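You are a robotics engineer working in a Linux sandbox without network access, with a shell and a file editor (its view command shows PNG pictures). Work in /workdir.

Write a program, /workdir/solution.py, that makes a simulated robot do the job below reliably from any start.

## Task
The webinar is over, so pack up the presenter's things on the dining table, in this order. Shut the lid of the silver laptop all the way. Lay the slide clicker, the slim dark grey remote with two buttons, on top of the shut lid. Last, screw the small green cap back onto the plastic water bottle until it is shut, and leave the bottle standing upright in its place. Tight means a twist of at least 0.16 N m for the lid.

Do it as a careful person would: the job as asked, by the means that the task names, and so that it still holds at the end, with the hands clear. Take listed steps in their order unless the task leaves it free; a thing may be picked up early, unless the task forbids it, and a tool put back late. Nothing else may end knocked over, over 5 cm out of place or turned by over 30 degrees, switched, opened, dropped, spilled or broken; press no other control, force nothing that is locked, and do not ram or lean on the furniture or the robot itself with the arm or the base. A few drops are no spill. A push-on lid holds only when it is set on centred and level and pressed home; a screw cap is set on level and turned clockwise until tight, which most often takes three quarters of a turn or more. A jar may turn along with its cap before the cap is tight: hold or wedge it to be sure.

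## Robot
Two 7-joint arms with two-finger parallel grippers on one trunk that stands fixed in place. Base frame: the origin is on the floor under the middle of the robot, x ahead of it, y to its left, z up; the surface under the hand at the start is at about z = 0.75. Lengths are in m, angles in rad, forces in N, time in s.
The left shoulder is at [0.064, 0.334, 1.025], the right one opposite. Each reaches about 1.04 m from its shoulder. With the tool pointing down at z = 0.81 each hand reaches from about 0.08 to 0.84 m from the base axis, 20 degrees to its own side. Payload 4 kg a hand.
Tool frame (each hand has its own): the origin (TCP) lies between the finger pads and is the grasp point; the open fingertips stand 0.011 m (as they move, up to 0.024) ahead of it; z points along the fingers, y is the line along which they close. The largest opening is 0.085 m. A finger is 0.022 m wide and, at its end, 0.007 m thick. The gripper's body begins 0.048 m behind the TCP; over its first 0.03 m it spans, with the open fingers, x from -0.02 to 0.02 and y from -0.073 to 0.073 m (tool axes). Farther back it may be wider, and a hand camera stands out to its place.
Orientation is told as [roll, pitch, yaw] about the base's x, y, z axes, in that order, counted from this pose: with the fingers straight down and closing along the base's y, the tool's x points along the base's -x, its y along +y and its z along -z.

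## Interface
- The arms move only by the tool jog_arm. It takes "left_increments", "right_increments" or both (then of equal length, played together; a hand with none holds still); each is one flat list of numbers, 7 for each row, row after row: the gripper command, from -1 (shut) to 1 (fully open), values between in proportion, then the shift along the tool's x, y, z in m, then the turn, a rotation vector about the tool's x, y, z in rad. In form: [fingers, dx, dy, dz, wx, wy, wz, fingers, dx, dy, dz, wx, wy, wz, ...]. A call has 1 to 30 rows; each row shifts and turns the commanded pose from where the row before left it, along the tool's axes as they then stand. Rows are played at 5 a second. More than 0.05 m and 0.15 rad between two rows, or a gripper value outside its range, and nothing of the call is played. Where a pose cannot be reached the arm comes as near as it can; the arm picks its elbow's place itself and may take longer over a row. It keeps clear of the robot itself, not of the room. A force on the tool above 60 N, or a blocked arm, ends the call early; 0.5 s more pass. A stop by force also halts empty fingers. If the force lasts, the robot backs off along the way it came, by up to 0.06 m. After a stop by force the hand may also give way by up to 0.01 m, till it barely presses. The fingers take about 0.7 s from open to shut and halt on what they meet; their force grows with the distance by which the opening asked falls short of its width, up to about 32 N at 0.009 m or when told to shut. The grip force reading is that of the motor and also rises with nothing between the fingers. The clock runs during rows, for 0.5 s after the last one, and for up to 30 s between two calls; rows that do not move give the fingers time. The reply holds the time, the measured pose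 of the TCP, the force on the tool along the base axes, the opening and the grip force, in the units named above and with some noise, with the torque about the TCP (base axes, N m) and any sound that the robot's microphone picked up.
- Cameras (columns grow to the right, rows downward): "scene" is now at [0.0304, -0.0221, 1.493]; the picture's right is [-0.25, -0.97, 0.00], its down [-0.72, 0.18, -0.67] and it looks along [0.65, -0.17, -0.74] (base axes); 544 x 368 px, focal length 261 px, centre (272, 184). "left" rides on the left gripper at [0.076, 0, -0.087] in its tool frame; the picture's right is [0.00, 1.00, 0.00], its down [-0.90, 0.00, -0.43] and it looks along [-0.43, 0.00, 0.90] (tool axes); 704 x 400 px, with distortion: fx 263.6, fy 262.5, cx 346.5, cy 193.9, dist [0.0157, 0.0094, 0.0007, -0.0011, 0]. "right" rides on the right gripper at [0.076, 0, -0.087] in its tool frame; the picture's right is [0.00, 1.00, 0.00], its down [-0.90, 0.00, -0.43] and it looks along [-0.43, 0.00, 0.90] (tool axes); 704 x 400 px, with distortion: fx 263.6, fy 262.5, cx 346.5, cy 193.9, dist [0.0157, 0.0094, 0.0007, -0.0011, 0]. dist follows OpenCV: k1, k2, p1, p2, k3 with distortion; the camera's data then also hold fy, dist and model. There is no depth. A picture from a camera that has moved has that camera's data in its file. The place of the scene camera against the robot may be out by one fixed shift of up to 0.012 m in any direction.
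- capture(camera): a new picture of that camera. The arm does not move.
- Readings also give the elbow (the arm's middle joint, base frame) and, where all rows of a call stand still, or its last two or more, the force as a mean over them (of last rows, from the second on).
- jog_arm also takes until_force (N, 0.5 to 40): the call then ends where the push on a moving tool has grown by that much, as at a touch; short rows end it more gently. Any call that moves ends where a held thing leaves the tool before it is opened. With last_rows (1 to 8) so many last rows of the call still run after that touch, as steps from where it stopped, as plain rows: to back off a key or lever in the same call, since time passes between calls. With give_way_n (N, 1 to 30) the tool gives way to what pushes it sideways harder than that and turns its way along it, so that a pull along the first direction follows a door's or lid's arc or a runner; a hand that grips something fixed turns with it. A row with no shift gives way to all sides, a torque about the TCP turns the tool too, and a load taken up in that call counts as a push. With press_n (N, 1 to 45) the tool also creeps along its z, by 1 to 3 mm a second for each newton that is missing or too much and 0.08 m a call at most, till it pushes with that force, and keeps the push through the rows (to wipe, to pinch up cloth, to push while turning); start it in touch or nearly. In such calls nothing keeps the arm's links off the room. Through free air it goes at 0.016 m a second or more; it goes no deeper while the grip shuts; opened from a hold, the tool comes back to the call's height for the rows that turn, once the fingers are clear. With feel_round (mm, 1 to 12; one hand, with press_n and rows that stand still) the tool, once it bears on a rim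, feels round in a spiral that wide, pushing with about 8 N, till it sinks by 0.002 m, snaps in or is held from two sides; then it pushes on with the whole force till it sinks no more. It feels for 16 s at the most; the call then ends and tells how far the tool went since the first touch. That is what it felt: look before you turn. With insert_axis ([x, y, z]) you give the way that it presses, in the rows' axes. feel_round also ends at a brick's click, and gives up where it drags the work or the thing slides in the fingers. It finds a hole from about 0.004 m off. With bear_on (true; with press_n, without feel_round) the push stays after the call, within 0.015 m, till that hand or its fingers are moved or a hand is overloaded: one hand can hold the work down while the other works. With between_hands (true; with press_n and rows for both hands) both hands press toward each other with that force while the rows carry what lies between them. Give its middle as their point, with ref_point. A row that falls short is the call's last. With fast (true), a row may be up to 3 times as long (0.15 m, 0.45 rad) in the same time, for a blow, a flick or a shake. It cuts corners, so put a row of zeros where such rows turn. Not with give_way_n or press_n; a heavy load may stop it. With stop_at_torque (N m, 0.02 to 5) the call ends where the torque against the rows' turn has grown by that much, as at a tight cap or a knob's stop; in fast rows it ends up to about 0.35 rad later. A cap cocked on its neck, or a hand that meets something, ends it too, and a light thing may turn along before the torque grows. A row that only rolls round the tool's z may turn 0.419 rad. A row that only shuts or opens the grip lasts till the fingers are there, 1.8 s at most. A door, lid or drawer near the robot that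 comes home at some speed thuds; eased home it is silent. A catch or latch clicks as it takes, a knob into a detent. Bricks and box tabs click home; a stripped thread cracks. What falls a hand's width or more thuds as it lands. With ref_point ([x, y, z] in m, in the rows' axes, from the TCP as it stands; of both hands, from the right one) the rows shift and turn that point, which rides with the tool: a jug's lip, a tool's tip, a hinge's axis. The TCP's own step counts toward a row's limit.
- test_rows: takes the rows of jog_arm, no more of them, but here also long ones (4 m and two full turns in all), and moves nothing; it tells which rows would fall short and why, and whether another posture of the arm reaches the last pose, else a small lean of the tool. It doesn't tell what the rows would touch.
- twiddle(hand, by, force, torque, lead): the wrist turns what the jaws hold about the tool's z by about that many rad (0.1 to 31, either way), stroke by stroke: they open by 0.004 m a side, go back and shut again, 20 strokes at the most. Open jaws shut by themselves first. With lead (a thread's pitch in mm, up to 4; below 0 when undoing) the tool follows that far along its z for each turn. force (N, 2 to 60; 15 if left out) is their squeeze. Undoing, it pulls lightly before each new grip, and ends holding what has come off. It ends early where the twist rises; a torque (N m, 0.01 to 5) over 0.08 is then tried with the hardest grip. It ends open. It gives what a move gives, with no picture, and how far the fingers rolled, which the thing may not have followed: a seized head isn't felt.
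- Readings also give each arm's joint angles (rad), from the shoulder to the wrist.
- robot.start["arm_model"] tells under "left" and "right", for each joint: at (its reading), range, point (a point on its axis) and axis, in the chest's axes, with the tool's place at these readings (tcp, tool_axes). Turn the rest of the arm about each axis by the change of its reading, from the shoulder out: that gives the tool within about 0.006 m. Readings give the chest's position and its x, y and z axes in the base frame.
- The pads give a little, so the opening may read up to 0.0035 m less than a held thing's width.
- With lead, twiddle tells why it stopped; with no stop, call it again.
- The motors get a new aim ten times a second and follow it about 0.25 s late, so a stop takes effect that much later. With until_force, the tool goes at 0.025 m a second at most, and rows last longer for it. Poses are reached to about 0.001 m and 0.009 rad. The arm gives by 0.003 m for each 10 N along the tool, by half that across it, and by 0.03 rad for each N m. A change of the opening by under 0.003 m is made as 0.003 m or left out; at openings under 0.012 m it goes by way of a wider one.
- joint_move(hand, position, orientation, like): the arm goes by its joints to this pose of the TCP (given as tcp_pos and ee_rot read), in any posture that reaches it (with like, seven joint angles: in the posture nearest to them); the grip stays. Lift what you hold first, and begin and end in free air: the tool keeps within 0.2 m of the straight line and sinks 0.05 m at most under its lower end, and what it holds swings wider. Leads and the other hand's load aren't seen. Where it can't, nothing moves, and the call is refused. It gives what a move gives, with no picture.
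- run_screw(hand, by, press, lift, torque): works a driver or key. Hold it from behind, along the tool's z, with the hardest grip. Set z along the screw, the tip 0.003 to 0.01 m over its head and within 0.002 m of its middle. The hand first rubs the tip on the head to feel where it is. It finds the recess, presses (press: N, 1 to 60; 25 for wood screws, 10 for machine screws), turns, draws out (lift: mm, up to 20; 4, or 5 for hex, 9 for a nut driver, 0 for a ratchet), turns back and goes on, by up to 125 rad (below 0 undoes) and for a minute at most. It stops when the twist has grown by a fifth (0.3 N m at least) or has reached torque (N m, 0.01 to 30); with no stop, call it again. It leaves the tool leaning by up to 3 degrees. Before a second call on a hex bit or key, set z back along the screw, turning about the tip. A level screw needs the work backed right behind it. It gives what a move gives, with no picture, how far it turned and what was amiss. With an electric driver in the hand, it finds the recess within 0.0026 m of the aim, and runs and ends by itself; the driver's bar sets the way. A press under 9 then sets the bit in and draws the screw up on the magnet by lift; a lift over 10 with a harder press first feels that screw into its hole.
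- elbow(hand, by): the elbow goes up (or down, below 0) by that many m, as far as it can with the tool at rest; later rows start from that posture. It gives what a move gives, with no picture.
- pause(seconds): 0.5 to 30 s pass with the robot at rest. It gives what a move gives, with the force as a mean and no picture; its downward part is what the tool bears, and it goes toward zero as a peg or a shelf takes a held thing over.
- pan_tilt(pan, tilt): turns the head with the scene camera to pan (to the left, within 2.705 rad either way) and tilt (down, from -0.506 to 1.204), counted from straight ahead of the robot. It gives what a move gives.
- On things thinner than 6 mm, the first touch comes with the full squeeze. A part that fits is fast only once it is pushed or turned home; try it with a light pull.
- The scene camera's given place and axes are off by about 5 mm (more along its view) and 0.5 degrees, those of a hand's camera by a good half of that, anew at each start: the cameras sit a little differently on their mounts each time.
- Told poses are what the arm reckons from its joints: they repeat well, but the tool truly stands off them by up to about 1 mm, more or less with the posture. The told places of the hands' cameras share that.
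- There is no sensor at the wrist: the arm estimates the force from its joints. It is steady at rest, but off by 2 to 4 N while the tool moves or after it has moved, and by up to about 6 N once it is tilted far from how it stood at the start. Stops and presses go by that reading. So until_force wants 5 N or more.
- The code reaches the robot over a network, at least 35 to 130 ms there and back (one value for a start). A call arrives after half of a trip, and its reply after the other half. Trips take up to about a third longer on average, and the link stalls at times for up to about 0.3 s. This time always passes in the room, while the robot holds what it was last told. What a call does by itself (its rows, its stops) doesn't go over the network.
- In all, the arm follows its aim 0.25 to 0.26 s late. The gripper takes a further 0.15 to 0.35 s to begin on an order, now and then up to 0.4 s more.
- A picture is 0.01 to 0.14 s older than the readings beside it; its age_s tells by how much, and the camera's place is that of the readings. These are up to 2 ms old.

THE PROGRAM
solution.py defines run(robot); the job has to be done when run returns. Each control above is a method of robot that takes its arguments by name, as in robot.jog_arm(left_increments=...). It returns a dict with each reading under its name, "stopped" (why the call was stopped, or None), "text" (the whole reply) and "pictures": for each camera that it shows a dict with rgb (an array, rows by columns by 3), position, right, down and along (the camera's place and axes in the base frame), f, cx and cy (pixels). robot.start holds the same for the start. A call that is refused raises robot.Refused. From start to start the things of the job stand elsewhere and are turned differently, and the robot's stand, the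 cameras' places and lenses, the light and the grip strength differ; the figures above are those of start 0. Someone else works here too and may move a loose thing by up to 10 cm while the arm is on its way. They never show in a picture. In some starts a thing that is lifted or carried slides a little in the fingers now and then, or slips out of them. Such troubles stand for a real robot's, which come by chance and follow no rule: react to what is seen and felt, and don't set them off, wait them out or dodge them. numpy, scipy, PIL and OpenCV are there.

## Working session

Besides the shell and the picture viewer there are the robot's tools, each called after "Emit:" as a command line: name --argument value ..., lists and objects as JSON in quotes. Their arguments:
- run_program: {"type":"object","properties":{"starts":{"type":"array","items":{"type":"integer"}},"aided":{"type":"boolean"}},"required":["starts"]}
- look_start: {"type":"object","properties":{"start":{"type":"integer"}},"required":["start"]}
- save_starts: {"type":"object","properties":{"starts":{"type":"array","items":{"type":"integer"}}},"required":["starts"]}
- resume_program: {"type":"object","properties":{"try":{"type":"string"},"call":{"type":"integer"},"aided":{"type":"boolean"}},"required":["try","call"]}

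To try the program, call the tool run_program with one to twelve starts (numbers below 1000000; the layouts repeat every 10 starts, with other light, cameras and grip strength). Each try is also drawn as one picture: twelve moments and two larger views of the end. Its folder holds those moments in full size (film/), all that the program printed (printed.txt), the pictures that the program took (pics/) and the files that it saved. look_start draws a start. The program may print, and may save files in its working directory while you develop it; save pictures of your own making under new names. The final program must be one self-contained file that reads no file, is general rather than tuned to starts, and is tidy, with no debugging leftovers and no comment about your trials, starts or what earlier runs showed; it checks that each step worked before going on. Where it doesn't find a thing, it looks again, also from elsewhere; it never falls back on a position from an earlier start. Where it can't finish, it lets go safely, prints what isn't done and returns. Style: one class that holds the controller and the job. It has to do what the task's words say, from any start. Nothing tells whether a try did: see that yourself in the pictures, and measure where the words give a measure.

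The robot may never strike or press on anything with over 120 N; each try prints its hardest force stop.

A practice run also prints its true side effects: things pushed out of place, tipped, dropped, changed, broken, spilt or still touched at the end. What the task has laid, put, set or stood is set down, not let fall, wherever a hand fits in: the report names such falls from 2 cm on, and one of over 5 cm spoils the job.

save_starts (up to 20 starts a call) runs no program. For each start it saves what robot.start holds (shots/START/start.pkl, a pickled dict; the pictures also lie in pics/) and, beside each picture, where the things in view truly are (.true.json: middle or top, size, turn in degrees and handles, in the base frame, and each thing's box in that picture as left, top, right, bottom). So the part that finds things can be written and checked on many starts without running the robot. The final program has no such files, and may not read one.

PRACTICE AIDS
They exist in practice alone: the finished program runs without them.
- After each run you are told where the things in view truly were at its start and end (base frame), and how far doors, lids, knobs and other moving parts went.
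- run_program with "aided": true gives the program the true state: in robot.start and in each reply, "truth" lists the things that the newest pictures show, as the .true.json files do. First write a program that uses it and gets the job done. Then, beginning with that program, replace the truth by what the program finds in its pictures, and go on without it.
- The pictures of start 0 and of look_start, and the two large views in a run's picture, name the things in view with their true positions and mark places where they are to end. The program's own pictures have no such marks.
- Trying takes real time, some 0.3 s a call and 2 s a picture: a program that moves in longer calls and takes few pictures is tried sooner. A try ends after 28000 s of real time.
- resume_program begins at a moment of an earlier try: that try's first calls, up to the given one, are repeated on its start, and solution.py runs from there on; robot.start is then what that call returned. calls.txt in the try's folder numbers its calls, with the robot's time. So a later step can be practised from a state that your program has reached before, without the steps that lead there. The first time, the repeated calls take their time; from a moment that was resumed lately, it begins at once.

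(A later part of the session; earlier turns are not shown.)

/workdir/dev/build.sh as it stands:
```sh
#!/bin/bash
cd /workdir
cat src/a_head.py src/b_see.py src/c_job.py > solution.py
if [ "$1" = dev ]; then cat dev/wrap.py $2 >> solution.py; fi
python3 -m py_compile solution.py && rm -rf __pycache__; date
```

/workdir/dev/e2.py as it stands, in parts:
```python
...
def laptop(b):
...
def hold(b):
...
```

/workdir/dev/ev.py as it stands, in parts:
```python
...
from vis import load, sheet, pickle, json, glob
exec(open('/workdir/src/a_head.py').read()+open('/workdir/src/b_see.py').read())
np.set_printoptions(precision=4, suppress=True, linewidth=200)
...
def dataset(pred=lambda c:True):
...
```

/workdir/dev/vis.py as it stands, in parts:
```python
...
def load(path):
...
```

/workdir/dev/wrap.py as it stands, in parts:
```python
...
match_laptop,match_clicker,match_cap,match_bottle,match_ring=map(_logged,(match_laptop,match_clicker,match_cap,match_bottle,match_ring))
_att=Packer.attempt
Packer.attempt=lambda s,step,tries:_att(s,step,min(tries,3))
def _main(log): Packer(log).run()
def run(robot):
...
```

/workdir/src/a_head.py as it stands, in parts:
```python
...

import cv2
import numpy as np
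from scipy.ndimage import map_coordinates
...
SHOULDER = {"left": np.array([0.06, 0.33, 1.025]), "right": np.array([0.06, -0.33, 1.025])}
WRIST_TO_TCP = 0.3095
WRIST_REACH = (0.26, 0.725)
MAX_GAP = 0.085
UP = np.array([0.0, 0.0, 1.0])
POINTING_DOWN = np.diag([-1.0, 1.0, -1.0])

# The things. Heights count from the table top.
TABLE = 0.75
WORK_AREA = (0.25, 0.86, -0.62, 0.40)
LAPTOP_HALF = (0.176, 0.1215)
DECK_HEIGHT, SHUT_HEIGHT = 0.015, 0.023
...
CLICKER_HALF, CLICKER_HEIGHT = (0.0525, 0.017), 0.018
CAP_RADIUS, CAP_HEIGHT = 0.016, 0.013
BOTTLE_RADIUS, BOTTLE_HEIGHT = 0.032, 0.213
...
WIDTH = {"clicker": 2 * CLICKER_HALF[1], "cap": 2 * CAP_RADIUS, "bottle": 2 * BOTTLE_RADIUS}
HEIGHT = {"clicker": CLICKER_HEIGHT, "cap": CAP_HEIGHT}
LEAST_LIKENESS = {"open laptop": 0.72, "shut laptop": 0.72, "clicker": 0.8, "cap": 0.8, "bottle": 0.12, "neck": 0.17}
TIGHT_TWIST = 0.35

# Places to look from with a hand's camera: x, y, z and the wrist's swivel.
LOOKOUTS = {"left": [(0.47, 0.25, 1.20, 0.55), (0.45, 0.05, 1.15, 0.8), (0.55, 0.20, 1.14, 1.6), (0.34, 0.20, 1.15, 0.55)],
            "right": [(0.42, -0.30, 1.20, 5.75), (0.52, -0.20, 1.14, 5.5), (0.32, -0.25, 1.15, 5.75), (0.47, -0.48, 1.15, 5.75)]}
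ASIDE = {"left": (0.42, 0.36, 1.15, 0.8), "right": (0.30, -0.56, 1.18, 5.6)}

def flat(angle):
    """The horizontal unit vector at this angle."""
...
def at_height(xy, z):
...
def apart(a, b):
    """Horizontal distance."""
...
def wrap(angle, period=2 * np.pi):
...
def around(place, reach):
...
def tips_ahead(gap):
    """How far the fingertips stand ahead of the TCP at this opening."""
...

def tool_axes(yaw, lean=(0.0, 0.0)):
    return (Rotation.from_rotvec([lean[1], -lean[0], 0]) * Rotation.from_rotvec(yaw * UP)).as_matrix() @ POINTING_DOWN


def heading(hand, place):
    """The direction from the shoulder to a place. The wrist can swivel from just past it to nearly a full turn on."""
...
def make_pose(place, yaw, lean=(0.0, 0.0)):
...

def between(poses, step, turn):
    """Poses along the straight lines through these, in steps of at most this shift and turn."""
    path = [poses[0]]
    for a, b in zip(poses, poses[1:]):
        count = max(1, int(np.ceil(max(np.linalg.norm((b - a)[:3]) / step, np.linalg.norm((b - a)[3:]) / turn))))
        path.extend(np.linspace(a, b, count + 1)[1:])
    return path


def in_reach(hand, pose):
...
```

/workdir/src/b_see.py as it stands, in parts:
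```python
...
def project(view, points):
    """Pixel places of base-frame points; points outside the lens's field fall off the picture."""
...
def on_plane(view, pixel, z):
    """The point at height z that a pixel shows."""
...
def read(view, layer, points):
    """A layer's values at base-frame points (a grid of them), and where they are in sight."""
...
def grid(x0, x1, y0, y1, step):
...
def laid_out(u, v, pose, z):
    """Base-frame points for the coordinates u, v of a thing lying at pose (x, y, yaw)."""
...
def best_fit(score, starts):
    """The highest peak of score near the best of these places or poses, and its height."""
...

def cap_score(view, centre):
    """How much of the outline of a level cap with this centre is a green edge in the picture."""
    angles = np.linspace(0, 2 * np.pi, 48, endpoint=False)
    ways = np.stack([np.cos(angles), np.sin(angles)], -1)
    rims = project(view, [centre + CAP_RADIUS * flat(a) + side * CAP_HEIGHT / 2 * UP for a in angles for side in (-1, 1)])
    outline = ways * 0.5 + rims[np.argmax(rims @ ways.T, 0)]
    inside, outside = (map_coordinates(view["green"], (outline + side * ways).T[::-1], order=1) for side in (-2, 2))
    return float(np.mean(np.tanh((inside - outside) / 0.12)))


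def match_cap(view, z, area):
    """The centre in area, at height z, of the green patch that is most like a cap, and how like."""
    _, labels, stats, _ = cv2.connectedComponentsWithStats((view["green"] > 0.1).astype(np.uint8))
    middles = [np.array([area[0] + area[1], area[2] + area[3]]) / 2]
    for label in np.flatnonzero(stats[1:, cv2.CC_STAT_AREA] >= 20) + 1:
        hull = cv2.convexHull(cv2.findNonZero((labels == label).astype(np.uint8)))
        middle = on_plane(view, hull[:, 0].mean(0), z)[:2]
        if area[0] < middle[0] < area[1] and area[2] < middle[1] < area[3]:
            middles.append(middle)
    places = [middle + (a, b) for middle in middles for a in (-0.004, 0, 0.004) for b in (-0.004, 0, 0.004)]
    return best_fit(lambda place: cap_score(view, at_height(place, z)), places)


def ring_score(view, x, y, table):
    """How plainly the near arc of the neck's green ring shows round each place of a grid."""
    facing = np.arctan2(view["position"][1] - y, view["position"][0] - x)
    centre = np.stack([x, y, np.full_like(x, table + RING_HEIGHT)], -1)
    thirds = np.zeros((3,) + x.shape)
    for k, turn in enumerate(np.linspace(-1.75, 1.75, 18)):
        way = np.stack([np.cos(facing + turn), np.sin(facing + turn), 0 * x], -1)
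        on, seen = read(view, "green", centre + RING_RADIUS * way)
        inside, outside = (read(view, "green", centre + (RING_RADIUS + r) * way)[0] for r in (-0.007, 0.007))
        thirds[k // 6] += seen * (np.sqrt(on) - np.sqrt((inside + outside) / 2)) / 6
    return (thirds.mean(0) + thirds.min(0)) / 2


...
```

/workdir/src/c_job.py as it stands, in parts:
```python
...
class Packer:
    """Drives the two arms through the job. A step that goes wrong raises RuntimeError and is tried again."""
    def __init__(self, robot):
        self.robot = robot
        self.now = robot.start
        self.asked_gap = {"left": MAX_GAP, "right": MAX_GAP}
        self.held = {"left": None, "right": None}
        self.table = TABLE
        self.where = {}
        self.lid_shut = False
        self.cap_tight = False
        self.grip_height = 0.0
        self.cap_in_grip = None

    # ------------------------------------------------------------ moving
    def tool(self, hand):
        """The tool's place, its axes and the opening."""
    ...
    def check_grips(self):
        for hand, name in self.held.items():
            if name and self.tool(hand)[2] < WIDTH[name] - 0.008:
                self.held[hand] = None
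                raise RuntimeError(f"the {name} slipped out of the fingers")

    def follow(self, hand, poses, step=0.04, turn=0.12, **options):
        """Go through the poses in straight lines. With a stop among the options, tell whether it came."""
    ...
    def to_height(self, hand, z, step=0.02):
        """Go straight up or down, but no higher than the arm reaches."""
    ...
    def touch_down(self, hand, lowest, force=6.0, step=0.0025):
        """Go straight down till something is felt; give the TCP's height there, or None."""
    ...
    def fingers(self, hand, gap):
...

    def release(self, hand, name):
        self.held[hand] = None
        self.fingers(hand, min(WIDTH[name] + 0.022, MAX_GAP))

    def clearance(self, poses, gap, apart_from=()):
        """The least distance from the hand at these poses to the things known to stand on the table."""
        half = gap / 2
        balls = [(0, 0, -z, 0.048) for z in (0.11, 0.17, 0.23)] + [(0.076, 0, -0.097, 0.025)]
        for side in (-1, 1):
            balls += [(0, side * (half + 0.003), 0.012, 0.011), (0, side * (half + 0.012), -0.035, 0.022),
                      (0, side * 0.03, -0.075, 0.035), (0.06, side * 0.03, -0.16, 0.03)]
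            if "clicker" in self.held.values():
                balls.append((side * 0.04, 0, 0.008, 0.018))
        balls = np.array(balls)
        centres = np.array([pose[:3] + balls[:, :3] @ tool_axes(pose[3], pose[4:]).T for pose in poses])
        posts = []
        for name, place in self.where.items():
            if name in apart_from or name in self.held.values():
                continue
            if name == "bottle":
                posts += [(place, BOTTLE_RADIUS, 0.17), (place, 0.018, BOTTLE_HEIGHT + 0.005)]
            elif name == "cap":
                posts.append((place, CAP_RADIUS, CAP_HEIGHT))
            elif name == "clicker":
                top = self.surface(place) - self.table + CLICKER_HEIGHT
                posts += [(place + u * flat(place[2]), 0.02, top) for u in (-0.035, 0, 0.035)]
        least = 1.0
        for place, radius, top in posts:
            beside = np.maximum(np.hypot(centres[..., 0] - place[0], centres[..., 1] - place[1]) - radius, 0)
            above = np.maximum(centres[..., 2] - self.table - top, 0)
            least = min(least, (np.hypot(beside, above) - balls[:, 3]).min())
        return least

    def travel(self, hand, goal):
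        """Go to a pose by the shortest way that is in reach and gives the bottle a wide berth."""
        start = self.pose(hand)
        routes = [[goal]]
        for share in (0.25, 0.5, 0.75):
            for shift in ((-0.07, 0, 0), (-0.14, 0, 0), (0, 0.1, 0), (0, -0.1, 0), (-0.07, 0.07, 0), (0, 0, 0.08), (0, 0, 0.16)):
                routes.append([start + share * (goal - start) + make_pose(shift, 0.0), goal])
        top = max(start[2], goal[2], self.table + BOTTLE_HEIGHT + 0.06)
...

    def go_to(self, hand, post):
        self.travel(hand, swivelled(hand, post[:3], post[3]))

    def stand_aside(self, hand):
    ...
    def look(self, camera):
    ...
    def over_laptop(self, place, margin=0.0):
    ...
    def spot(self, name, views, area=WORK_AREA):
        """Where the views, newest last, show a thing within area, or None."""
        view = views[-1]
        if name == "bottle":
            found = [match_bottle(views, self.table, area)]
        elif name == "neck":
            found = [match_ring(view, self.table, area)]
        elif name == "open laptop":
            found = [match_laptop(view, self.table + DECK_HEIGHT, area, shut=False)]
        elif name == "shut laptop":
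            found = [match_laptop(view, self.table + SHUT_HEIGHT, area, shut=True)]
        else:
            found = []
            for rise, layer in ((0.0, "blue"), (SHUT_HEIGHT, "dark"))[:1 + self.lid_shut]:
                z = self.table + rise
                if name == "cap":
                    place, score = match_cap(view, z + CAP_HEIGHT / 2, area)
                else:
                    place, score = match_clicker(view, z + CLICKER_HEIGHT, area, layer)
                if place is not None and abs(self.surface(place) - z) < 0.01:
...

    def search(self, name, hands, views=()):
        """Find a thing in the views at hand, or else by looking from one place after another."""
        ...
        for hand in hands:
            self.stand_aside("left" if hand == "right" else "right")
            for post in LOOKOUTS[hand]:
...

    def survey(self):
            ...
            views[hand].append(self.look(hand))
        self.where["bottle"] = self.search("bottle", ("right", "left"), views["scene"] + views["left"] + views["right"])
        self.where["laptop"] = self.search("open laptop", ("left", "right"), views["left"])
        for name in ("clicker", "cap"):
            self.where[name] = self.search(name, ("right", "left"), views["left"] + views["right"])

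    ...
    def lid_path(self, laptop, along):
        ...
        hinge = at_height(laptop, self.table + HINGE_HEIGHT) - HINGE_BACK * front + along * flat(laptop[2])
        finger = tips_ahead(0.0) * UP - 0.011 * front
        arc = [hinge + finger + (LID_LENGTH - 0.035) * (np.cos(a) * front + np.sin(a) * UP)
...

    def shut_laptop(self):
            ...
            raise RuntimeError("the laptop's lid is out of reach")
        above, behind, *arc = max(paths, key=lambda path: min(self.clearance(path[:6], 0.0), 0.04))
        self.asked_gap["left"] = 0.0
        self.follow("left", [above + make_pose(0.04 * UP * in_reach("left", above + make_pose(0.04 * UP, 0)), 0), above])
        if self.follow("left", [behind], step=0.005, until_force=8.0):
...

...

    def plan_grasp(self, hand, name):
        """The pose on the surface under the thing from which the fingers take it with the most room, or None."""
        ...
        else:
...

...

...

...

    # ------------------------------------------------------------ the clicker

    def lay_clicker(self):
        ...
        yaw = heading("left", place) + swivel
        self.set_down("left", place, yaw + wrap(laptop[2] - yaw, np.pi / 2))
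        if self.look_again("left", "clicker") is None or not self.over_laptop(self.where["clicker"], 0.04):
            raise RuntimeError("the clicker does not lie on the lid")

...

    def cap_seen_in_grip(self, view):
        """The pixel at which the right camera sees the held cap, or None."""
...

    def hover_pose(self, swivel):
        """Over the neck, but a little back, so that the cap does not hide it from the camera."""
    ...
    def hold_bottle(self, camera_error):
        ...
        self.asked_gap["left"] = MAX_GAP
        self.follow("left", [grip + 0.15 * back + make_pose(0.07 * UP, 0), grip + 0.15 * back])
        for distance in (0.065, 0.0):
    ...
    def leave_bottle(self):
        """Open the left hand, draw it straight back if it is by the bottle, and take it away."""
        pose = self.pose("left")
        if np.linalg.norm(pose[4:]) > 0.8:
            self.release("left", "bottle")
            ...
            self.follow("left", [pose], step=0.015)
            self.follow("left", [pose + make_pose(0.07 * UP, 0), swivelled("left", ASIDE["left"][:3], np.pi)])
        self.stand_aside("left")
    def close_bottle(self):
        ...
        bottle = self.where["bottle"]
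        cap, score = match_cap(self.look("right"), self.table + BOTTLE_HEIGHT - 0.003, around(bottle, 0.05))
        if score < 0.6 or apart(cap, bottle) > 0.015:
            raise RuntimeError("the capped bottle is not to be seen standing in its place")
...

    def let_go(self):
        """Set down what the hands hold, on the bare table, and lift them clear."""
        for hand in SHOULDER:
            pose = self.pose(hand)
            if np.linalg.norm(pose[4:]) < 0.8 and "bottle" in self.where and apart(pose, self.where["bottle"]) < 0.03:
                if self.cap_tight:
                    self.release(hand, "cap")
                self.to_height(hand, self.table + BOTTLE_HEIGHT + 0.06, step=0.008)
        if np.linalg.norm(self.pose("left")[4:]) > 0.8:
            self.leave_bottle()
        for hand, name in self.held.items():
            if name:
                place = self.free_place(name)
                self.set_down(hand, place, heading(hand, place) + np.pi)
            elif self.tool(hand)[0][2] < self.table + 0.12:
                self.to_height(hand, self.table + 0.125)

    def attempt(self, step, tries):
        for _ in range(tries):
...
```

View /workdir/v/a.png

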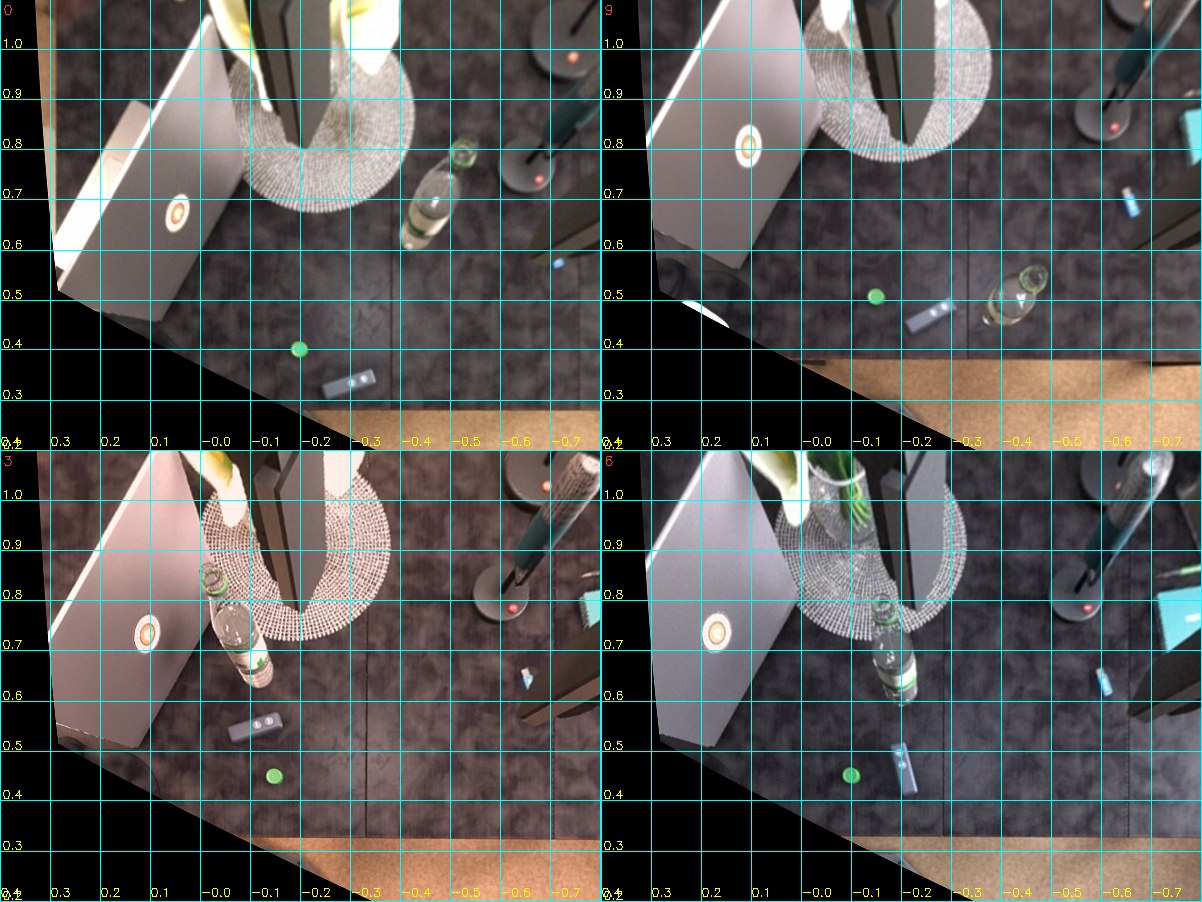

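```bash
cd /workdir && mkdir -p old && cp -r src old/src_012 && python3 - <<'E'
import re
a=open('src/a_head.py').read()
a=a.replace('''HEIGHT = {"clicker": CLICKER_HEIGHT, "cap": CAP_HEIGHT}
''','')
a=a.replace('''MAX_GAP = 0.085
''','''MAX_GAP, FINGER_WIDTH, FINGER_PLAY = 0.085, 0.022, 0.02
''')
a=a.replace('''# The things. Heights count from the table top.
''','''# The things. Heights count from the table top. A thing's place is x, y and, unless it is round from above, a yaw.
''')
a=a.replace('''TIGHT_TWIST = 0.35
''','''TIGHT_TWIST = 0.35

# Tilts of the hand about the fingers' closing line; above 0 the camera is on the low side.
GRASP_TILTS = (0.0, 0.25, -0.25, 0.5, -0.5, -0.75)
QUARTER_TURN = (0.68, 0.68 - np.pi / 2)
''')
a=a.replace('''def tool_axes(''','''def tip_depth(gap, tilt):
    """How far the fingertips' lowest corner is below the TCP."""
    return tips_ahead(gap) * np.cos(tilt) + FINGER_WIDTH / 2 * abs(np.sin(tilt))


def hand_balls(gap):
    """Balls (x, y, z in the tool's axes and radius) that cover the fingers, the wrist and its cameras."""
    half, tip = gap / 2, tips_ahead(gap)
    balls = [(x, half + 0.003, tip - z, 0.006) for x in (-0.006, 0.006) for z in (0.004, 0.02)]
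    balls += [(0, half + 0.006, tip - 0.04, 0.015), (0, half + 0.017, tip - 0.06, 0.018), (0, 0.05, -0.072, 0.022),
              (0, 0.015, -0.065, 0.025), (0.082, 0, -0.1, 0.023), (0.055, 0.028, -0.16, 0.029)]
    balls += [(0, 0, -z, 0.049) for z in (0.12, 0.16, 0.2, 0.24, 0.3)]
    return np.vstack([balls, np.multiply(balls, (1, -1, 1, 1))])


def tool_axes(''')
a=a.replace('''def between(''','''def raised(pose, by):
    return pose + make_pose(by * UP, 0.0)


def tilt_of(pose):
    return float(pose[4:] @ flat(pose[3])[:2])


def grip_pose(spot, yaw, tilt, gap):
    """The tilted pose in which the fingertips just touch the surface, astride a low thing that lies at spot."""
    depth = tip_depth(gap, tilt)
    return make_pose(spot + depth * UP - (depth - 0.016) * np.tan(tilt) * flat(yaw), yaw, tilt * flat(yaw)[:2])


def between(''')
open('src/a_head.py','w').write(a)

b=open('src/b_see.py').read()
i=b.index('def cap_score'); j=b.index('def ring_score')
b=b[:i]+'''def cap_score(view, place, z):
    """How much of a cap's outline is a green edge. It lies flat on a surface at z or, given a yaw, stands on its side."""
    axis, across, rise = (UP, flat(0.0), CAP_HEIGHT / 2) if len(place) == 2 else (flat(place[2]), UP, CAP_RADIUS)
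    angles = np.linspace(0, 2 * np.pi, 48, endpoint=False)[:, None]
    rim = at_height(place, z + rise) + CAP_RADIUS * (np.cos(angles) * across + np.sin(angles) * np.cross(axis, across))
    rims = project(view, np.vstack([rim + CAP_HEIGHT / 2 * axis, rim - CAP_HEIGHT / 2 * axis]))
    hull = rims[cv2.convexHull(rims.astype(np.float32), returnPoints=False).ravel()] @ (1, 1j)
    run = np.cumsum(abs(hull - np.roll(hull, 1))) + 1e-9
    outline = np.interp(angles.ravel() / (2 * np.pi) * run[-1], run, hull, period=run[-1])
    ways = np.exp(1j * np.angle(np.roll(outline, -1) - np.roll(outline, 1))) * -1j
    inside, outside = (map_coordinates(view["green"], [edge.imag, edge.real], order=1)
                       for edge in (outline - 1.5 * ways, outline + 2.5 * ways))
    return float(np.mean(np.tanh((inside - outside) / 0.12)))


def match_cap(view, z, area):
    """The place in area, on a surface at z, of the green patch that is most like a cap, and how like."""
    _, labels, stats, _ = cv2.connectedComponentsWithStats((view["green"] > 0.1).astype(np.uint8))
    lying, standing = [np.array([area[0] + area[1], area[2] + area[3]]) / 2], []
    for label in np.flatnonzero(stats[1:, cv2.CC_STAT_AREA] >= 20) + 1:
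        pixel = cv2.convexHull(cv2.findNonZero((labels == label).astype(np.uint8)))[:, 0].mean(0)
        low, high = (on_plane(view, pixel, z + rise)[:2] for rise in (CAP_HEIGHT / 2, CAP_RADIUS))
        if area[0] < low[0] < area[1] and area[2] < low[1] < area[3]:
            lying += [low + (a, b) for a in (-0.004, 0, 0.004) for b in (-0.004, 0, 0.004)]
            standing += [np.array([*high, yaw]) for yaw in np.arange(0, np.pi, 0.2)]
    fits = [best_fit(lambda place: cap_score(view, place, z), places) for places in (lying, standing)]
    return fits[fits[1][1] > fits[0][1] + 0.05]


def cap_edges(view, centre):
    """The picture's rows of the upper and the lower edge of a cap that is held in the fingers."""
    column, row = np.rint(project(view, centre)).astype(int)
    red, green, blue = view["rgb"][:, column - 8:column + 9].mean(1).T
    slope = np.gradient(cv2.GaussianBlur(green - (red + blue) / 2, (0, 0), 1.0).ravel())
    return row + np.array([np.argmax(slope[row - 45:row - 20]) - 45, np.argmin(slope[row + 20:row + 45]) + 20])


def cap_is_hollow(view, top):
    """Whether the middle of the cap's upper face shows the edges and shadows of its inside."""
    u, v = grid(-0.011, 0.0111, -0.011, 0.0111, 0.0005)
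    light, _ = read(view, "light", laid_out(u, v, (*top[:2], 0.0), top[2]))
    detail = cv2.GaussianBlur(light, (0, 0), 1.2) - cv2.GaussianBlur(light, (0, 0), 3.5)
    return detail[np.hypot(u, v) < 0.01].std() > 0.035


'''+b[j:]
open('src/b_see.py','w').write(b)

c=open('src/c_job.py').read()
def sub(start,end,new):
    global c
    i=c.index(start); j=c.index(end,i+1)
    c=c[:i]+new+c[j:]
c=c.replace('''        self.where = {}
''','''        self.near_side = WORK_AREA[0]
        self.where = {}
''')
c=c.replace('''        self.cap_in_grip = None
''','''        self.load = np.zeros((1, 4))
        self.cap_in_grip = None
''')
c=c.replace('''                self.held[hand] = None
                raise RuntimeError(f"the {name} slipped''','''                self.held[hand] = None
                if name != "bottle":
                    del self.where[name]
                raise RuntimeError(f"the {name} slipped''')
sub('    def release(','    def go_to(','''    def release(self, hand, name):
        self.held[hand] = None
        self.fingers(hand, min(WIDTH[name] + FINGER_PLAY, MAX_GAP))

    def height(self, name):
        if name == "cap":
            return 2 * CAP_RADIUS if len(self.where[name]) == 3 else CAP_HEIGHT
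        return CLICKER_HEIGHT

    def clearance(self, poses, balls, names):
        """For each pose, the least distance from balls that ride with the tool to the named things."""
        centres = np.array([pose[:3] + balls[:, :3] @ tool_axes(pose[3], pose[4:]).T for pose in poses])
        least = np.ones(len(poses))
        for name in set(names) & set(self.where):
            place = (*self.where[name], 0.0)
            if name == "bottle":
                blocks = [((0, 0), BOTTLE_RADIUS, 0.17), ((0, 0), 0.018, BOTTLE_HEIGHT + 0.005)]
            elif name == "laptop":
                blocks = [(LAPTOP_HALF, 0.0, SHUT_HEIGHT)]
            else:
                top = self.surface(place) - self.table + self.height(name)
                blocks = [(CLICKER_HALF, 0.0, top) if name == "clicker" else ((0, 0), CAP_RADIUS, top)]
            offset = centres - at_height(place, self.table)
            for half, rounding, top in blocks:
                u, v = (np.maximum(abs(offset @ flat(place[2] + k * np.pi / 2)) - half[k], 0) for k in (0, 1))
                distance = np.hypot(np.maximum(np.hypot(u, v) - rounding, 0), np.maximum(offset[..., 2] - top, 0))
                least = np.minimum(least, (distance - balls[:, 3]).min(1))
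        return least

    def travel(self, hand, goal):
        """Go to a pose by the shortest way that is in reach and gives the bottle a wide berth."""
        start = self.pose(hand)
        routes = [[goal]]
        for share in (0.0, 0.25, 0.5, 0.75, 1.0):
            for shift in ((-0.07, 0, 0), (-0.14, 0, 0), (0, 0.1, 0), (0, -0.1, 0), (-0.07, 0.07, 0), (0, 0, 0.08), (0, 0, 0.16)):
                routes.append([start + share * (goal - start) + make_pose(shift, 0.0), goal])
        top = max(start[2], goal[2], self.table + BOTTLE_HEIGHT + 0.06)
        routes.append([raised(start, top - start[2]), raised(goal, top - goal[2]), goal])
        balls = hand_balls(max(self.tool(hand)[2], self.asked_gap[hand]))
        if self.held[hand]:
            balls = np.vstack([balls, self.load])

        def room(route):
            return self.clearance(between([start, *route], 0.02, 0.2), balls, ["bottle"])

        def cost(route):
            path = between([start, *route], 0.02, 0.2)
            length = sum(np.linalg.norm((b - a)[:3]) for a, b in zip(path, path[1:]))
            crowding = np.maximum(0.04 - room(route), 0)
            return length + 50 * crowding.max() + crowding.sum() + sum(not in_reach(hand, pose) for pose in path[1:])

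        route = min(routes, key=cost) if np.linalg.norm(goal - start) > 0.02 else [goal]
        if room(route).min() < min(room(route)[0], 0.0) - 0.002:
            raise RuntimeError(f"the {hand} hand has no way round the bottle")
        self.follow(hand, route, step=0.025 if self.held[hand] else 0.04)

''')
c=c.replace("match_cap(view, z + CAP_HEIGHT / 2, area)","match_cap(view, z, area)")
c=c.replace('''views["left"] + views["right"])

    # ------------------------------------------------------------ the laptop''','''views["left"] + views["right"])
        self.near_side = min(place[0] for place in self.where.values()) + 0.02

    # ------------------------------------------------------------ the laptop''')
c=c.replace("min(self.clearance(path[:6], 0.0), 0.04))","min(0.04, *self.clearance(path[:6], hand_balls(0.0), [\"bottle\"])))")
c=c.replace('''[above + make_pose(0.04 * UP * in_reach("left", above + make_pose(0.04 * UP, 0)), 0), above]''','''[raised(above, 0.04 * in_reach("left", raised(above, 0.04))), above]''')
c=c.replace('finger = tips_ahead(0.0) * UP - 0.011 * front','finger = tips_ahead(0.0) * UP - FINGER_WIDTH / 2 * front')
sub('    def plan_grasp(','    # ------------------------------------------------------------ the clicker','''    def plan_grasp(self, hand, name, upright):
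        """The pose on the surface under a thing from which the fingers take it with the most room, or None.

        An upright grasp is one to work on with; it wants more room, and at the cap room to swivel as well.
        """
        place, now = self.where[name], self.pose(hand)
        spot = at_height(place, self.surface(place))
        others = {"bottle", "cap", "clicker"} - {name} | (set() if self.over_laptop(place) else {"laptop"})
        balls = hand_balls(WIDTH[name] + FINGER_PLAY)
        if len(place) == 3:
            swivels, sweep = [(place[2] + turn - heading(hand, place)) % (2 * np.pi) for turn in (0, np.pi)], (0.0,)
        else:
            swivels, sweep = np.arange(2.2 if upright else 0.7, 5.8, 0.25), (0.0, 0.8, 1.6) if upright else (0.0,)
        shifts = (0.0, -0.012, 0.012, -0.024, 0.024, -0.036, 0.036) if name == "clicker" else (0.0,)
        options = []
        for swivel, tilt, shift in product(swivels, GRASP_TILTS[:1] if upright else GRASP_TILTS, shifts):
            yaw = heading(hand, place) + swivel
            pose = grip_pose(spot + shift * flat(yaw), yaw, tilt, WIDTH[name])
            if 0.5 + abs(tilt) / 2 < swivel < 5.8 - abs(tilt) / 2 and in_reach(hand, pose) and in_reach(hand, raised(pose, 0.1)):
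                room = self.clearance([pose - make_pose((0, 0, 0), turn) for turn in sweep], balls, others).min()
                change = np.linalg.norm((pose - now)[3:])
                if room > (0.01 if upright else 0.002):
                    options.append((min(room, 0.02) - 0.1 * abs(shift) - 0.004 * abs(tilt) - 0.001 * change, pose))
        return max(options, key=lambda option: option[0], default=(0.0, None))[1]

    def look_again(self, hand, name):
        """Note where a thing is now and tell how far that is from where it was; None if it is not seen."""
        old = self.where[name]
        new = self.spot(name, [self.look(hand)], around(old, 0.13))
        if new is None:
            return None
        self.where[name] = new
        if len(new) != len(old):
            return max(apart(old, new), 0.01)
        return apart(old, new) + (0.05 * abs(wrap(new[2] - old[2], np.pi)) if len(new) == 3 else 0.0)

    def pick(self, hand, name, upright):
        """Take a thing from above, looking at it anew on the way down. Tell whether there was reach and room for it."""
        steady = 0
        for _ in range(14):
            if name not in self.where:
                self.where[name] = self.search(name, (hand, OTHER[hand]), [self.look(hand)])
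            grasp = self.plan_grasp(hand, name, upright)
            if grasp is None:
                return False
            self.stand_aside(OTHER[hand])
            self.asked_gap[hand] = WIDTH[name] + FINGER_PLAY
            self.travel(hand, raised(grasp, self.height(name) + 0.012 if steady else 0.1))
            if steady == 2 and self.take(hand, name):
                return True
            moved = self.look_again(hand, name) if steady < 2 else None
            if moved is not None and moved < (0.008 if steady else 0.025):
                steady += 1
                continue
            if moved is None and not steady:
                del self.where[name]
            self.to_height(hand, grasp[2] + 0.1)
            steady = 0
        raise RuntimeError(f"the fingers found no way round the {name}")

    def take(self, hand, name):
        """Lower the open fingers astride a thing and close them on it. Tell whether they got down to the surface."""
        place, tilt = self.where[name], tilt_of(self.pose(hand))
        depth = tip_depth(self.asked_gap[hand], tilt)
        touched = self.touch_down(hand, self.surface(place) + depth - 0.008)
        if touched is None or touched - depth > self.surface(place) + 0.006:
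            return False
        surface = touched - depth
        self.to_height(hand, surface + tip_depth(WIDTH[name], tilt) + 0.003)
        self.grasp(hand, name)
        tcp, axes, _ = self.tool(hand)
        self.grip_height = tcp[2] - surface
        centre = at_height(place, surface + self.height(name) / 2) - tcp
        lengthwise = (0.0, -0.037, 0.037) if name == "clicker" else (0.0,)
        self.load = np.array([(*(centre + u * flat(self.pose(hand)[3])) @ axes * (1, 0, 1), 0.018) for u in lengthwise])
        return True

    def put(self, hand, place):
        """Lower what is held till it rests on the surface at a place, and let go of it."""
        name = self.held[hand]
        rest = self.surface(place) + self.grip_height
        touched = self.touch_down(hand, rest - 0.01)
        if touched is not None and touched > rest + 0.004:
            touched = self.touch_down(hand, rest - 0.01, force=12.0)
        if touched is None:
            raise RuntimeError(f"the {name} met nothing to lie on")
        self.release(hand, name)
        tcp, axes, _ = self.tool(hand)
        self.where[name] = np.array([*(tcp + axes @ self.load[0, :3])[:2], self.pose(hand)[3]])[:len(self.where[name])]

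    def set_down(self, hand, place, yaw):
        """Carry what is held low over the table to a place, at the tilt it was taken with, and put it there."""
        low = max(self.table + 0.046, self.surface(place) + 0.023, self.surface(self.pose(hand)) + 0.023) + self.grip_height
        if self.tool(hand)[0][2] < low:
            self.to_height(hand, low, step=0.012)
        self.travel(hand, make_pose(at_height(place, low), yaw, tilt_of(self.pose(hand)) * flat(yaw)[:2]))
        self.put(hand, place)

    def free_place(self, hand, tilts=(), swivels=(1.6, 2.0, 2.4, 3.1, 3.9, 4.3, 4.7)):
        """The nearest place on the bare table with reach and room for both hands, and a yaw that suits these tilts."""
        now = self.pose(hand)
        others = {"bottle", "cap", "clicker", "laptop"} - {self.held[hand]}
        balls = hand_balls(MAX_GAP)
        options = []
        for x, y in product(self.near_side + np.arange(0, 0.16, 0.03), np.arange(-0.34, -0.03, 0.03)):
            spot = np.array([x, y, self.table])
            if self.over_laptop(spot, -0.09) or not all(in_reach(h, make_pose(spot + 0.14 * UP, 0)) for h in SHOULDER):
                continue
            all_round = self.clearance([grip_pose(spot, yaw, 0.0, MAX_GAP) for yaw in np.arange(0, 6.2, 0.8)], balls, others)
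            for yaw in heading(hand, spot) + np.array(swivels):
                poses = [grip_pose(spot, yaw, tilt, MAX_GAP) for tilt in (tilt_of(now), *tilts)]
                if all(in_reach(hand, pose) and in_reach(hand, raised(pose, 0.05)) for pose in poses):
                    room = min(0.04, *all_round, *self.clearance(poses, balls, others))
                    options.append((room - 0.02 * apart(spot, now) - 0.001 * abs(yaw - now[3]), spot, yaw))
        merit, spot, yaw = max(options, key=lambda option: option[0], default=(-1.0, None, None))
        if merit < 0.0:
            raise RuntimeError("there is no free place on the table")
        return spot, yaw

    def rise(self, hand):
        self.to_height(hand, self.tool(hand)[0][2] + 0.1)

    def fetch(self, hand, name):
        """Get a thing into this hand, upright. Where reach or room is short, either hand first moves it to a free place."""
        for _ in range(3):
            if self.pick(hand, name, upright=True):
                return
            mover = next((h for h in (hand, OTHER[hand]) if self.pick(h, name, upright=False)), None)
            if mover is None:
                break
            self.set_down(mover, *self.free_place(mover))
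            self.rise(mover)
        raise RuntimeError(f"neither hand can get at the {name}")

''')
c=c.replace('''wrap(laptop[2] - yaw, np.pi / 2))
''','''wrap(laptop[2] - yaw, np.pi / 2))
        self.rise("left")
''')
sub('    def cap_seen_in_grip(','    def hover_pose(','''    def cap_centre(self):
        return self.tool("right")[0] - (self.grip_height - CAP_HEIGHT / 2) * UP

    def turn_cap(self, quarters):
        """Take the held cap to a free place and roll it over by quarter turns, setting it down after each."""
        self.set_down("right", *self.free_place("right", QUARTER_TURN, (1.6, 2.0, 2.4, 3.9, 4.3, 4.7)))
        yaw = self.pose("right")[3]
        for _ in range(quarters):
            spot = at_height(self.where["cap"], self.table)
            before, after = (grip_pose(spot, yaw, tilt, WIDTH["cap"]) for tilt in QUARTER_TURN)
            self.follow("right", [raised(self.pose("right"), 0.008), raised(before, 0.01)])
            if not self.take("right", "cap"):
                raise RuntimeError("the fingers did not get round the cap")
            self.follow("right", [raised(before, 0.018), raised(after, 0.018)])
            self.grip_height = after[2] - self.table + 0.001
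            self.where["cap"] = np.array([*spot[:2], yaw])[:5 - len(self.where["cap"])]
            self.put("right", spot)
        self.rise("right")

    def take_cap(self):
        """Pick the cap up, open side down and centred on the wrist's axis by gripping it from two sides in turn."""
        for _ in range(4):
            self.fetch("right", "cap")
            if len(self.where["cap"]) == 3:
                self.turn_cap(1)
                continue
            self.release("right", "cap")
            self.follow("right", [self.pose("right") - make_pose((0, 0, 0), np.pi / 2)], turn=0.14)
            self.grasp("right", "cap")
            self.load[0, :2] = 0.0
            view, centre = self.look("right"), self.cap_centre()
            place, score = match_cap(view, centre[2] - CAP_HEIGHT / 2, around(centre, 0.012))
            if score < 0.5 or len(place) == 3:
                raise RuntimeError("the cap is not to be seen level in the fingers")
            if not cap_is_hollow(view, at_height(place, centre[2] + CAP_HEIGHT / 2)):
                self.cap_in_grip = cap_edges(view, centre)
                self.to_height("right", self.tool("right")[0][2] + 0.04, step=0.012)
                return
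            self.turn_cap(2)
        raise RuntimeError("the cap will not lie with its open side down")

    def see_neck(self, reach):
        """The neck's place as the right camera sees it from over the bottle, or None."""
        view = self.look("right")
        if abs(cap_edges(view, self.cap_centre()) - self.cap_in_grip).min() > 2:
            raise RuntimeError("the cap has slid in the fingers")
        return self.spot("neck", [view], around(self.where["bottle"], reach))

''')
c=c.replace('''[grip + 0.15 * back + make_pose(0.07 * UP, 0), grip + 0.15 * back]''','''[raised(grip + 0.15 * back, 0.07), grip + 0.15 * back]''')
c=c.replace('''[pose + make_pose(0.07 * UP, 0), swivelled''','''[raised(pose, 0.07), swivelled''')
c=c.replace('''self.table + BOTTLE_HEIGHT - 0.003, around(bottle, 0.05))''','''self.table + BOTTLE_HEIGHT - 0.0095, around(bottle, 0.05))''')
c=c.replace('''if score < 0.6 or apart(cap, bottle) > 0.015:''','''if score < 0.6 or apart(cap, bottle) > 0.02:''')
c=c.replace('self.stand_aside("left" if hand == "right" else "right")','self.stand_aside(OTHER[hand])')
c=c.replace("if np.linalg.norm(pose[4:]) > 0.8:","if tilt_of(pose) < -1.0:")
sub('    def let_go(','    def attempt(','''    def let_go(self):
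        """Lift the hands off the bottle, and set down on the bare table what they hold."""
        pose = self.pose("right")
        if "bottle" in self.where and apart(pose, self.where["bottle"]) < 0.03:
            if self.cap_tight:
                self.release("right", "cap")
            self.to_height("right", self.table + BOTTLE_HEIGHT + 0.06, step=0.008)
        if tilt_of(self.pose("left")) < -1.0:
            self.leave_bottle()
        for hand, name in self.held.items():
            if name:
                self.set_down(hand, *self.free_place(hand))
            if self.tool(hand)[0][2] < self.table + 0.12:
                self.rise(hand)

''')
open('src/c_job.py','w').write(c)
a=open('src/a_head.py').read()
a=a.replace('import cv2\n','from itertools import product\n\nimport cv2\n').replace('WRIST_TO_TCP = ','OTHER = {"left": "right", "right": "left"}\nWRIST_TO_TCP = ',1)
open('src/a_head.py','w').write(a)
w=open('dev/wrap.py').read()
w=w.replace('''_att=Packer.attempt
Packer.attempt=lambda s,step,tries:_att(s,step,min(tries,3))
''','''_hollow=cap_is_hollow
def cap_is_hollow(*a):
    r=_hollow(*a); print('      hollow',r); return r
''')
open('dev/wrap.py','w').write(w)
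E
dev/build.sh final; python3 -m pyflakes solution.py 2>&1 | head; wc -l solution.py
cat > dev/t13.py <<'E'
import sys; sys.path.insert(0,'/workdir/dev')
from ev import *
# cap eval on the data set
bad=0;n=0;sc=[];fp=[]
for v in dataset(lambda c:c['cam']!='scene' and 'lid' in c['truth'] and c['truth']['lid']['centre'][2]<0.77 and c['tag']!='take_cap'):
    t=v['truth']['lid']; u=project(v,t['centre']); vis=20<u[0]<684 and 20<u[1]<380 and cv2.erode(v['clear'],np.ones((15,15)))[int(u[1]),int(u[0])]>0
    t0=time.time(); p,s=match_cap(v,0.75,WORK_AREA); dt=time.time()-t0
    e=apart(p,t['centre']); side=abs(t.get('tilt',0)-90)<20; d=np.linalg.norm(v['position']-t['centre'])
    if e>0.03: fp.append(s)
    if (vis and (s<0.87 or e>0.012 or side or (len(p)==3)!=side)) or (e>0.03 and s>0.65): print(v['id'],v['tag'],f'd={d:.2f} s={s:.2f} e={e*1000:.0f}',p,t.get('tilt'),t.get('yaw'),f'{dt:.1f}s')
    n+=1
print(n,'max false',np.sort(fp)[-5:])
E
python3 dev/mkset.py; python3 dev/t13.py
```

```text
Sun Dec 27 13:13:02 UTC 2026
python3.13: No module named pyflakes
1045 solution.py
298Traceback (most recent call last):
  File "/workdir/dev/t13.py", line 7, in <module>
    t0=time.time(); p,s=match_cap(v,0.75,WORK_AREA); dt=time.time()-t0
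                        ~~~~~~~~~^^^^^^^^^^^^^^^^^^
  File "<string>", line 321, in match_cap
TypeError: list indices must be integers or slices, not numpy.bool
```

```bash
cd /workdir && python3 - <<'E'
b=open('src/b_see.py').read()
b=b.replace('''    fits = [best_fit(lambda place: cap_score(view, place, z), places) for places in (lying, standing)]
    return fits[fits[1][1] > fits[0][1] + 0.05]
''','''    lying, standing = (best_fit(lambda place: cap_score(view, place, z), places) for places in (lying, standing))
    return standing if standing[1] > lying[1] + 0.05 else lying
''')
open('src/b_see.py','w').write(b)
E
wc -l src/*; python3 dev/t13.py
```

```text
  133 src/a_head.py
  251 src/b_see.py
  661 src/c_job.py
 1045 total
009_start0:4 survey d=0.68 s=0.77 e=366 [ 0.7531 -0.1053  0.9417] 0 0.0 0.8s
010_start0:4 survey d=0.68 s=0.76 e=364 [ 0.7511 -0.1044  1.007 ] 0 0.0 0.7s
010_start3:9 still_there d=0.18 s=0.61 e=2 [ 0.4482 -0.1509] 0 0.0 0.8s
011_start2:8 look_again d=0.21 s=0.72 e=1 [ 0.4515 -0.1498] 0 0.0 0.9s
012_start5:20 look_again d=0.20 s=0.98 e=1 [ 0.5461 -0.0769  0.2359] 90 102.0 0.7s
012_start5:21 search d=0.59 s=0.95 e=6 [ 0.5495 -0.0709] 90 102.0 0.7s
012_start5:22 look_again d=0.21 s=0.99 e=2 [ 0.5473 -0.0742  0.2365] 90 102.0 0.8s
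shot8:left start d=0.59 s=0.93 e=8 [ 0.4479 -0.1422  1.8419] None None 0.9s
shot12:left start d=0.51 s=0.95 e=6 [ 0.4488 -0.1441  1.3792] None None 0.7s
199 max false [0.5994 0.61   0.6106 0.7617 0.7675]
```

```bash
cd /workdir && python3 - <<'E'
b=open('src/b_see.py').read()
b=b.replace('''    return standing if standing[1] > lying[1] + 0.05 else lying
''','''    return max(lying, (standing[0], standing[1] - 0.05), key=lambda fit: fit[1])
''')
open('src/b_see.py','w').write(b)
E
cat > dev/t14.py <<'E'
import sys; sys.path.insert(0,'/workdir/dev')
from ev import *
exec(open('/workdir/src/c_job.py').read())
from collections import Counter
class R: pass
rng=np.random.default_rng(0)
def packer(i):
    r=R(); r.start=pickle.load(open(f'/workdir/shots/{i}/start.pkl','rb')); P=Packer(r)
    T={t['name']:t for cam in ('left','scene','right') for t in json.load(open(f'/workdir/shots/{i}/pics/000_{cam}.true.json'))['things']}
    L=np.array(T['laptop']['centre'][:2])
    P.where={'laptop':np.array([*L,np.radians(151)]),'bottle':np.array(T['water bottle']['centre'][:2]),'cap':L+(-0.267,-0.299),'clicker':np.array([*T['slide clicker']['centre'][:2],np.radians(T['slide clicker']['yaw'])])}
    P.near_side=min(p[0] for p in P.where.values())+0.02
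    P.lid_shut=True; return P
def gap(P,name):
    p=P.where[name]
    if name=='clicker': pts=np.array([at_height(p,0.755)+u*flat(p[2])+v*flat(p[2]+np.pi/2) for u in np.linspace(-.0525,.0525,15) for v in (-.017,0,.017)]); r=0
    else: pts=np.array([at_height(p,0.755)]); r=0.016
    return {o:P.clearance([make_pose(q,0) for q in pts],np.array([[0,0,0,r]]),[o]).min() for o in {'bottle','cap','clicker','laptop'}-{name}}
if __name__=='__main__':
  for name,hand in (('clicker','left'),('cap','right')):
    tot=Counter()
    for i in range(10):
        C=Counter()
        for k in range(40):
            P=packer(i); a=rng.uniform(0,6.28)
            if name=='clicker': P.where[name]=P.where[name]+[*(rng.uniform(.04,.1)*flat(a))[:2],rng.uniform(-.3,.3)]
            else:
                P.where['clicker']=P.where['laptop'].copy()
                c=(P.where['cap']+P.where['bottle'])/2+(rng.uniform(0,.16)*flat(a))[:2]
                P.where[name]=np.array([*c,rng.uniform(0,3.14)])[:rng.choice([2,3])]
            g=gap(P,name)
            if min(g.values())<0.008: continue
            t0=time.time()
            res='up' if P.plan_grasp(hand,name,True) is not None else 'tilt' if P.plan_grasp(hand,name,False) is not None else 'other' if P.plan_grasp(OTHER[hand],name,False) is not None else 'NONE'
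            C[res]+=1
            if res=='NONE': print('   ',i,P.where[name],{k:round(x,3) for k,x in g.items()},f'{time.time()-t0:.2f}s')
        P=packer(i); P.held[hand]=name; t0=time.time(); fp=P.free_place(hand,QUARTER_TURN if name=='cap' else ())
        print(name,i,dict(C),fp,f'{time.time()-t0:.1f}s','first:',packer(i).plan_grasp(hand,name,True)); tot+=C
    print(tot)
E
python3 dev/t14.py
```

```text
clicker 0 {'up': 25, 'tilt': 7} (array([ 0.353, -0.04 ,  0.75 ]), np.float64(0.6989810559266098)) 0.3s first: [ 0.333  -0.296   0.7729  1.9024 -0.      0.    ]
clicker 1 {'up': 18, 'tilt': 11} (array([ 0.522, -0.04 ,  0.75 ]), np.float64(0.9247313533399425)) 0.2s first: [ 0.472  -0.219   0.7729 -0.2094  0.     -0.    ]
clicker 2 {'up': 40} (array([ 0.393, -0.04 ,  0.75 ]), np.float64(0.7620187749916096)) 0.3s first: [ 0.373   0.01    0.7729  2.3038 -0.      0.    ]
clicker 3 {'tilt': 4, 'up': 22, 'other': 1} (array([ 0.47, -0.04,  0.75]), np.float64(0.8658390040059701)) 0.2s first: [ 0.5413 -0.1016  0.7729  1.885  -0.      0.    ]
clicker 4 {'up': 30, 'tilt': 1} (array([ 0.56, -0.04,  0.75]), np.float64(0.962929670724316)) 0.2s first: [ 0.531  -0.075   0.7729  0.8029  0.      0.    ]
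clicker 5 {'tilt': 8, 'up': 29} (array([ 0.56, -0.04,  0.75]), np.float64(0.962929670724316)) 0.2s first: [ 0.464  -0.229   0.7729 -0.3316  0.     -0.    ]
clicker 6 {'up': 25, 'other': 1, 'tilt': 5} (array([ 0.56, -0.04,  0.75]), np.float64(0.962929670724316)) 0.2s first: [ 0.463  -0.203   0.7729  0.2618  0.      0.    ]
clicker 7 {'up': 34} (array([ 0.543, -0.04 ,  0.75 ]), np.float64(0.9463085799134935)) 0.3s first: [ 0.403  -0.171   0.7729  0.4712  0.      0.    ]
clicker 8 {'up': 27} (array([ 0.475, -0.04 ,  0.75 ]), np.float64(0.8718640084499609)) 0.3s first: [ 0.425  -0.039   0.7729  1.885  -0.      0.    ]
clicker 9 {'up': 17, 'tilt': 12} (array([ 0.484, -0.04 ,  0.75 ]), np.float64(0.8825073449505403)) 0.2s first: [ 0.458  -0.2466  0.7729  2.0944 -0.      0.    ]
Counter({'up': 267, 'tilt': 48, 'other': 2})
cap 0 {'up': 36, 'tilt': 2} (array([ 0.383, -0.13 ,  0.75 ]), np.float64(5.254414071923198)) 0.5s first: [ 0.4    -0.2     0.7731  6.0652  0.     -0.    ]
    1 [ 0.5752 -0.2562  0.4403] {'bottle': np.float64(0.008), 'clicker': np.float64(0.414), 'laptop': np.float64(0.31)} 0.01s
cap 1 {'up': 24, 'tilt': 11, 'NONE': 1} (array([ 0.492, -0.07 ,  0.75 ]), np.float64(3.6417800436487795)) 0.3s first: [ 0.5    -0.15    0.7731  5.8383  0.     -0.    ]
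    2 [ 0.5503 -0.4067  1.4871] {'bottle': np.float64(0.013), 'clicker': np.float64(0.538), 'laptop': np.float64(0.429)} 0.01s
cap 2 {'up': 35, 'tilt': 4, 'NONE': 1} (array([ 0.393, -0.25 ,  0.75 ]), np.float64(4.535772124385327)) 0.5s first: [ 0.45   -0.15    0.7731  6.1324  0.     -0.    ]
cap 3 {'tilt': 13, 'up': 21} (array([ 0.47, -0.22,  0.75]), np.float64(2.2621198412654726)) 0.3s first: [ 0.45   -0.15    0.7731  6.1324  0.     -0.    ]
cap 4 {'up': 34, 'tilt': 6} (array([ 0.47, -0.22,  0.75]), np.float64(4.962119841265473)) 0.3s first: None
cap 5 {'up': 24, 'tilt': 12} (array([ 0.47, -0.07,  0.75]), np.float64(4.865149440006759)) 0.3s first: [ 0.45   -0.1     0.7731  6.2328  0.     -0.    ]
cap 6 {'up': 25, 'tilt': 12} (array([ 0.47, -0.04,  0.75]), np.float64(4.515619889429109)) 0.3s first: [ 0.45   -0.1     0.7731  6.2328  0.     -0.    ]
cap 7 {'up': 34, 'tilt': 3} (array([ 0.543, -0.07 ,  0.75 ]), np.float64(5.193817896886624)) 0.5s first: [ 0.45   -0.1     0.7731  5.2328  0.     -0.    ]
cap 8 {'up': 29, 'tilt': 5} (array([ 0.445, -0.22 ,  0.75 ]), np.float64(4.178299659005111)) 0.4s first: [ 0.45   -0.15    0.7731  6.1324  0.     -0.    ]
cap 9 {'tilt': 4, 'up': 33} (array([ 0.484, -0.07 ,  0.75 ]), np.float64(5.250074372675189)) 0.4s first: [ 0.5    -0.15    0.7731  6.0883  0.     -0.    ]
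Counter({'up': 295, 'tilt': 72, 'NONE': 2})
```

```bash
cd /workdir && cat > dev/x_flip.py <<'E'
def _main(log):
    P=Packer(log)
    P.survey(); P.shut_laptop()
    P.fetch("right","cap"); P.turn_cap(2)
    print("=== should be upside down")
    P.attempt(P.take_cap,2)
    P.turn_cap(1)
    print("=== should be on side")
    P.attempt(P.take_cap,2)
    P.let_go()
E
dev/build.sh dev dev/x_flip.py
```

```text
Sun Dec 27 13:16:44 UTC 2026
```

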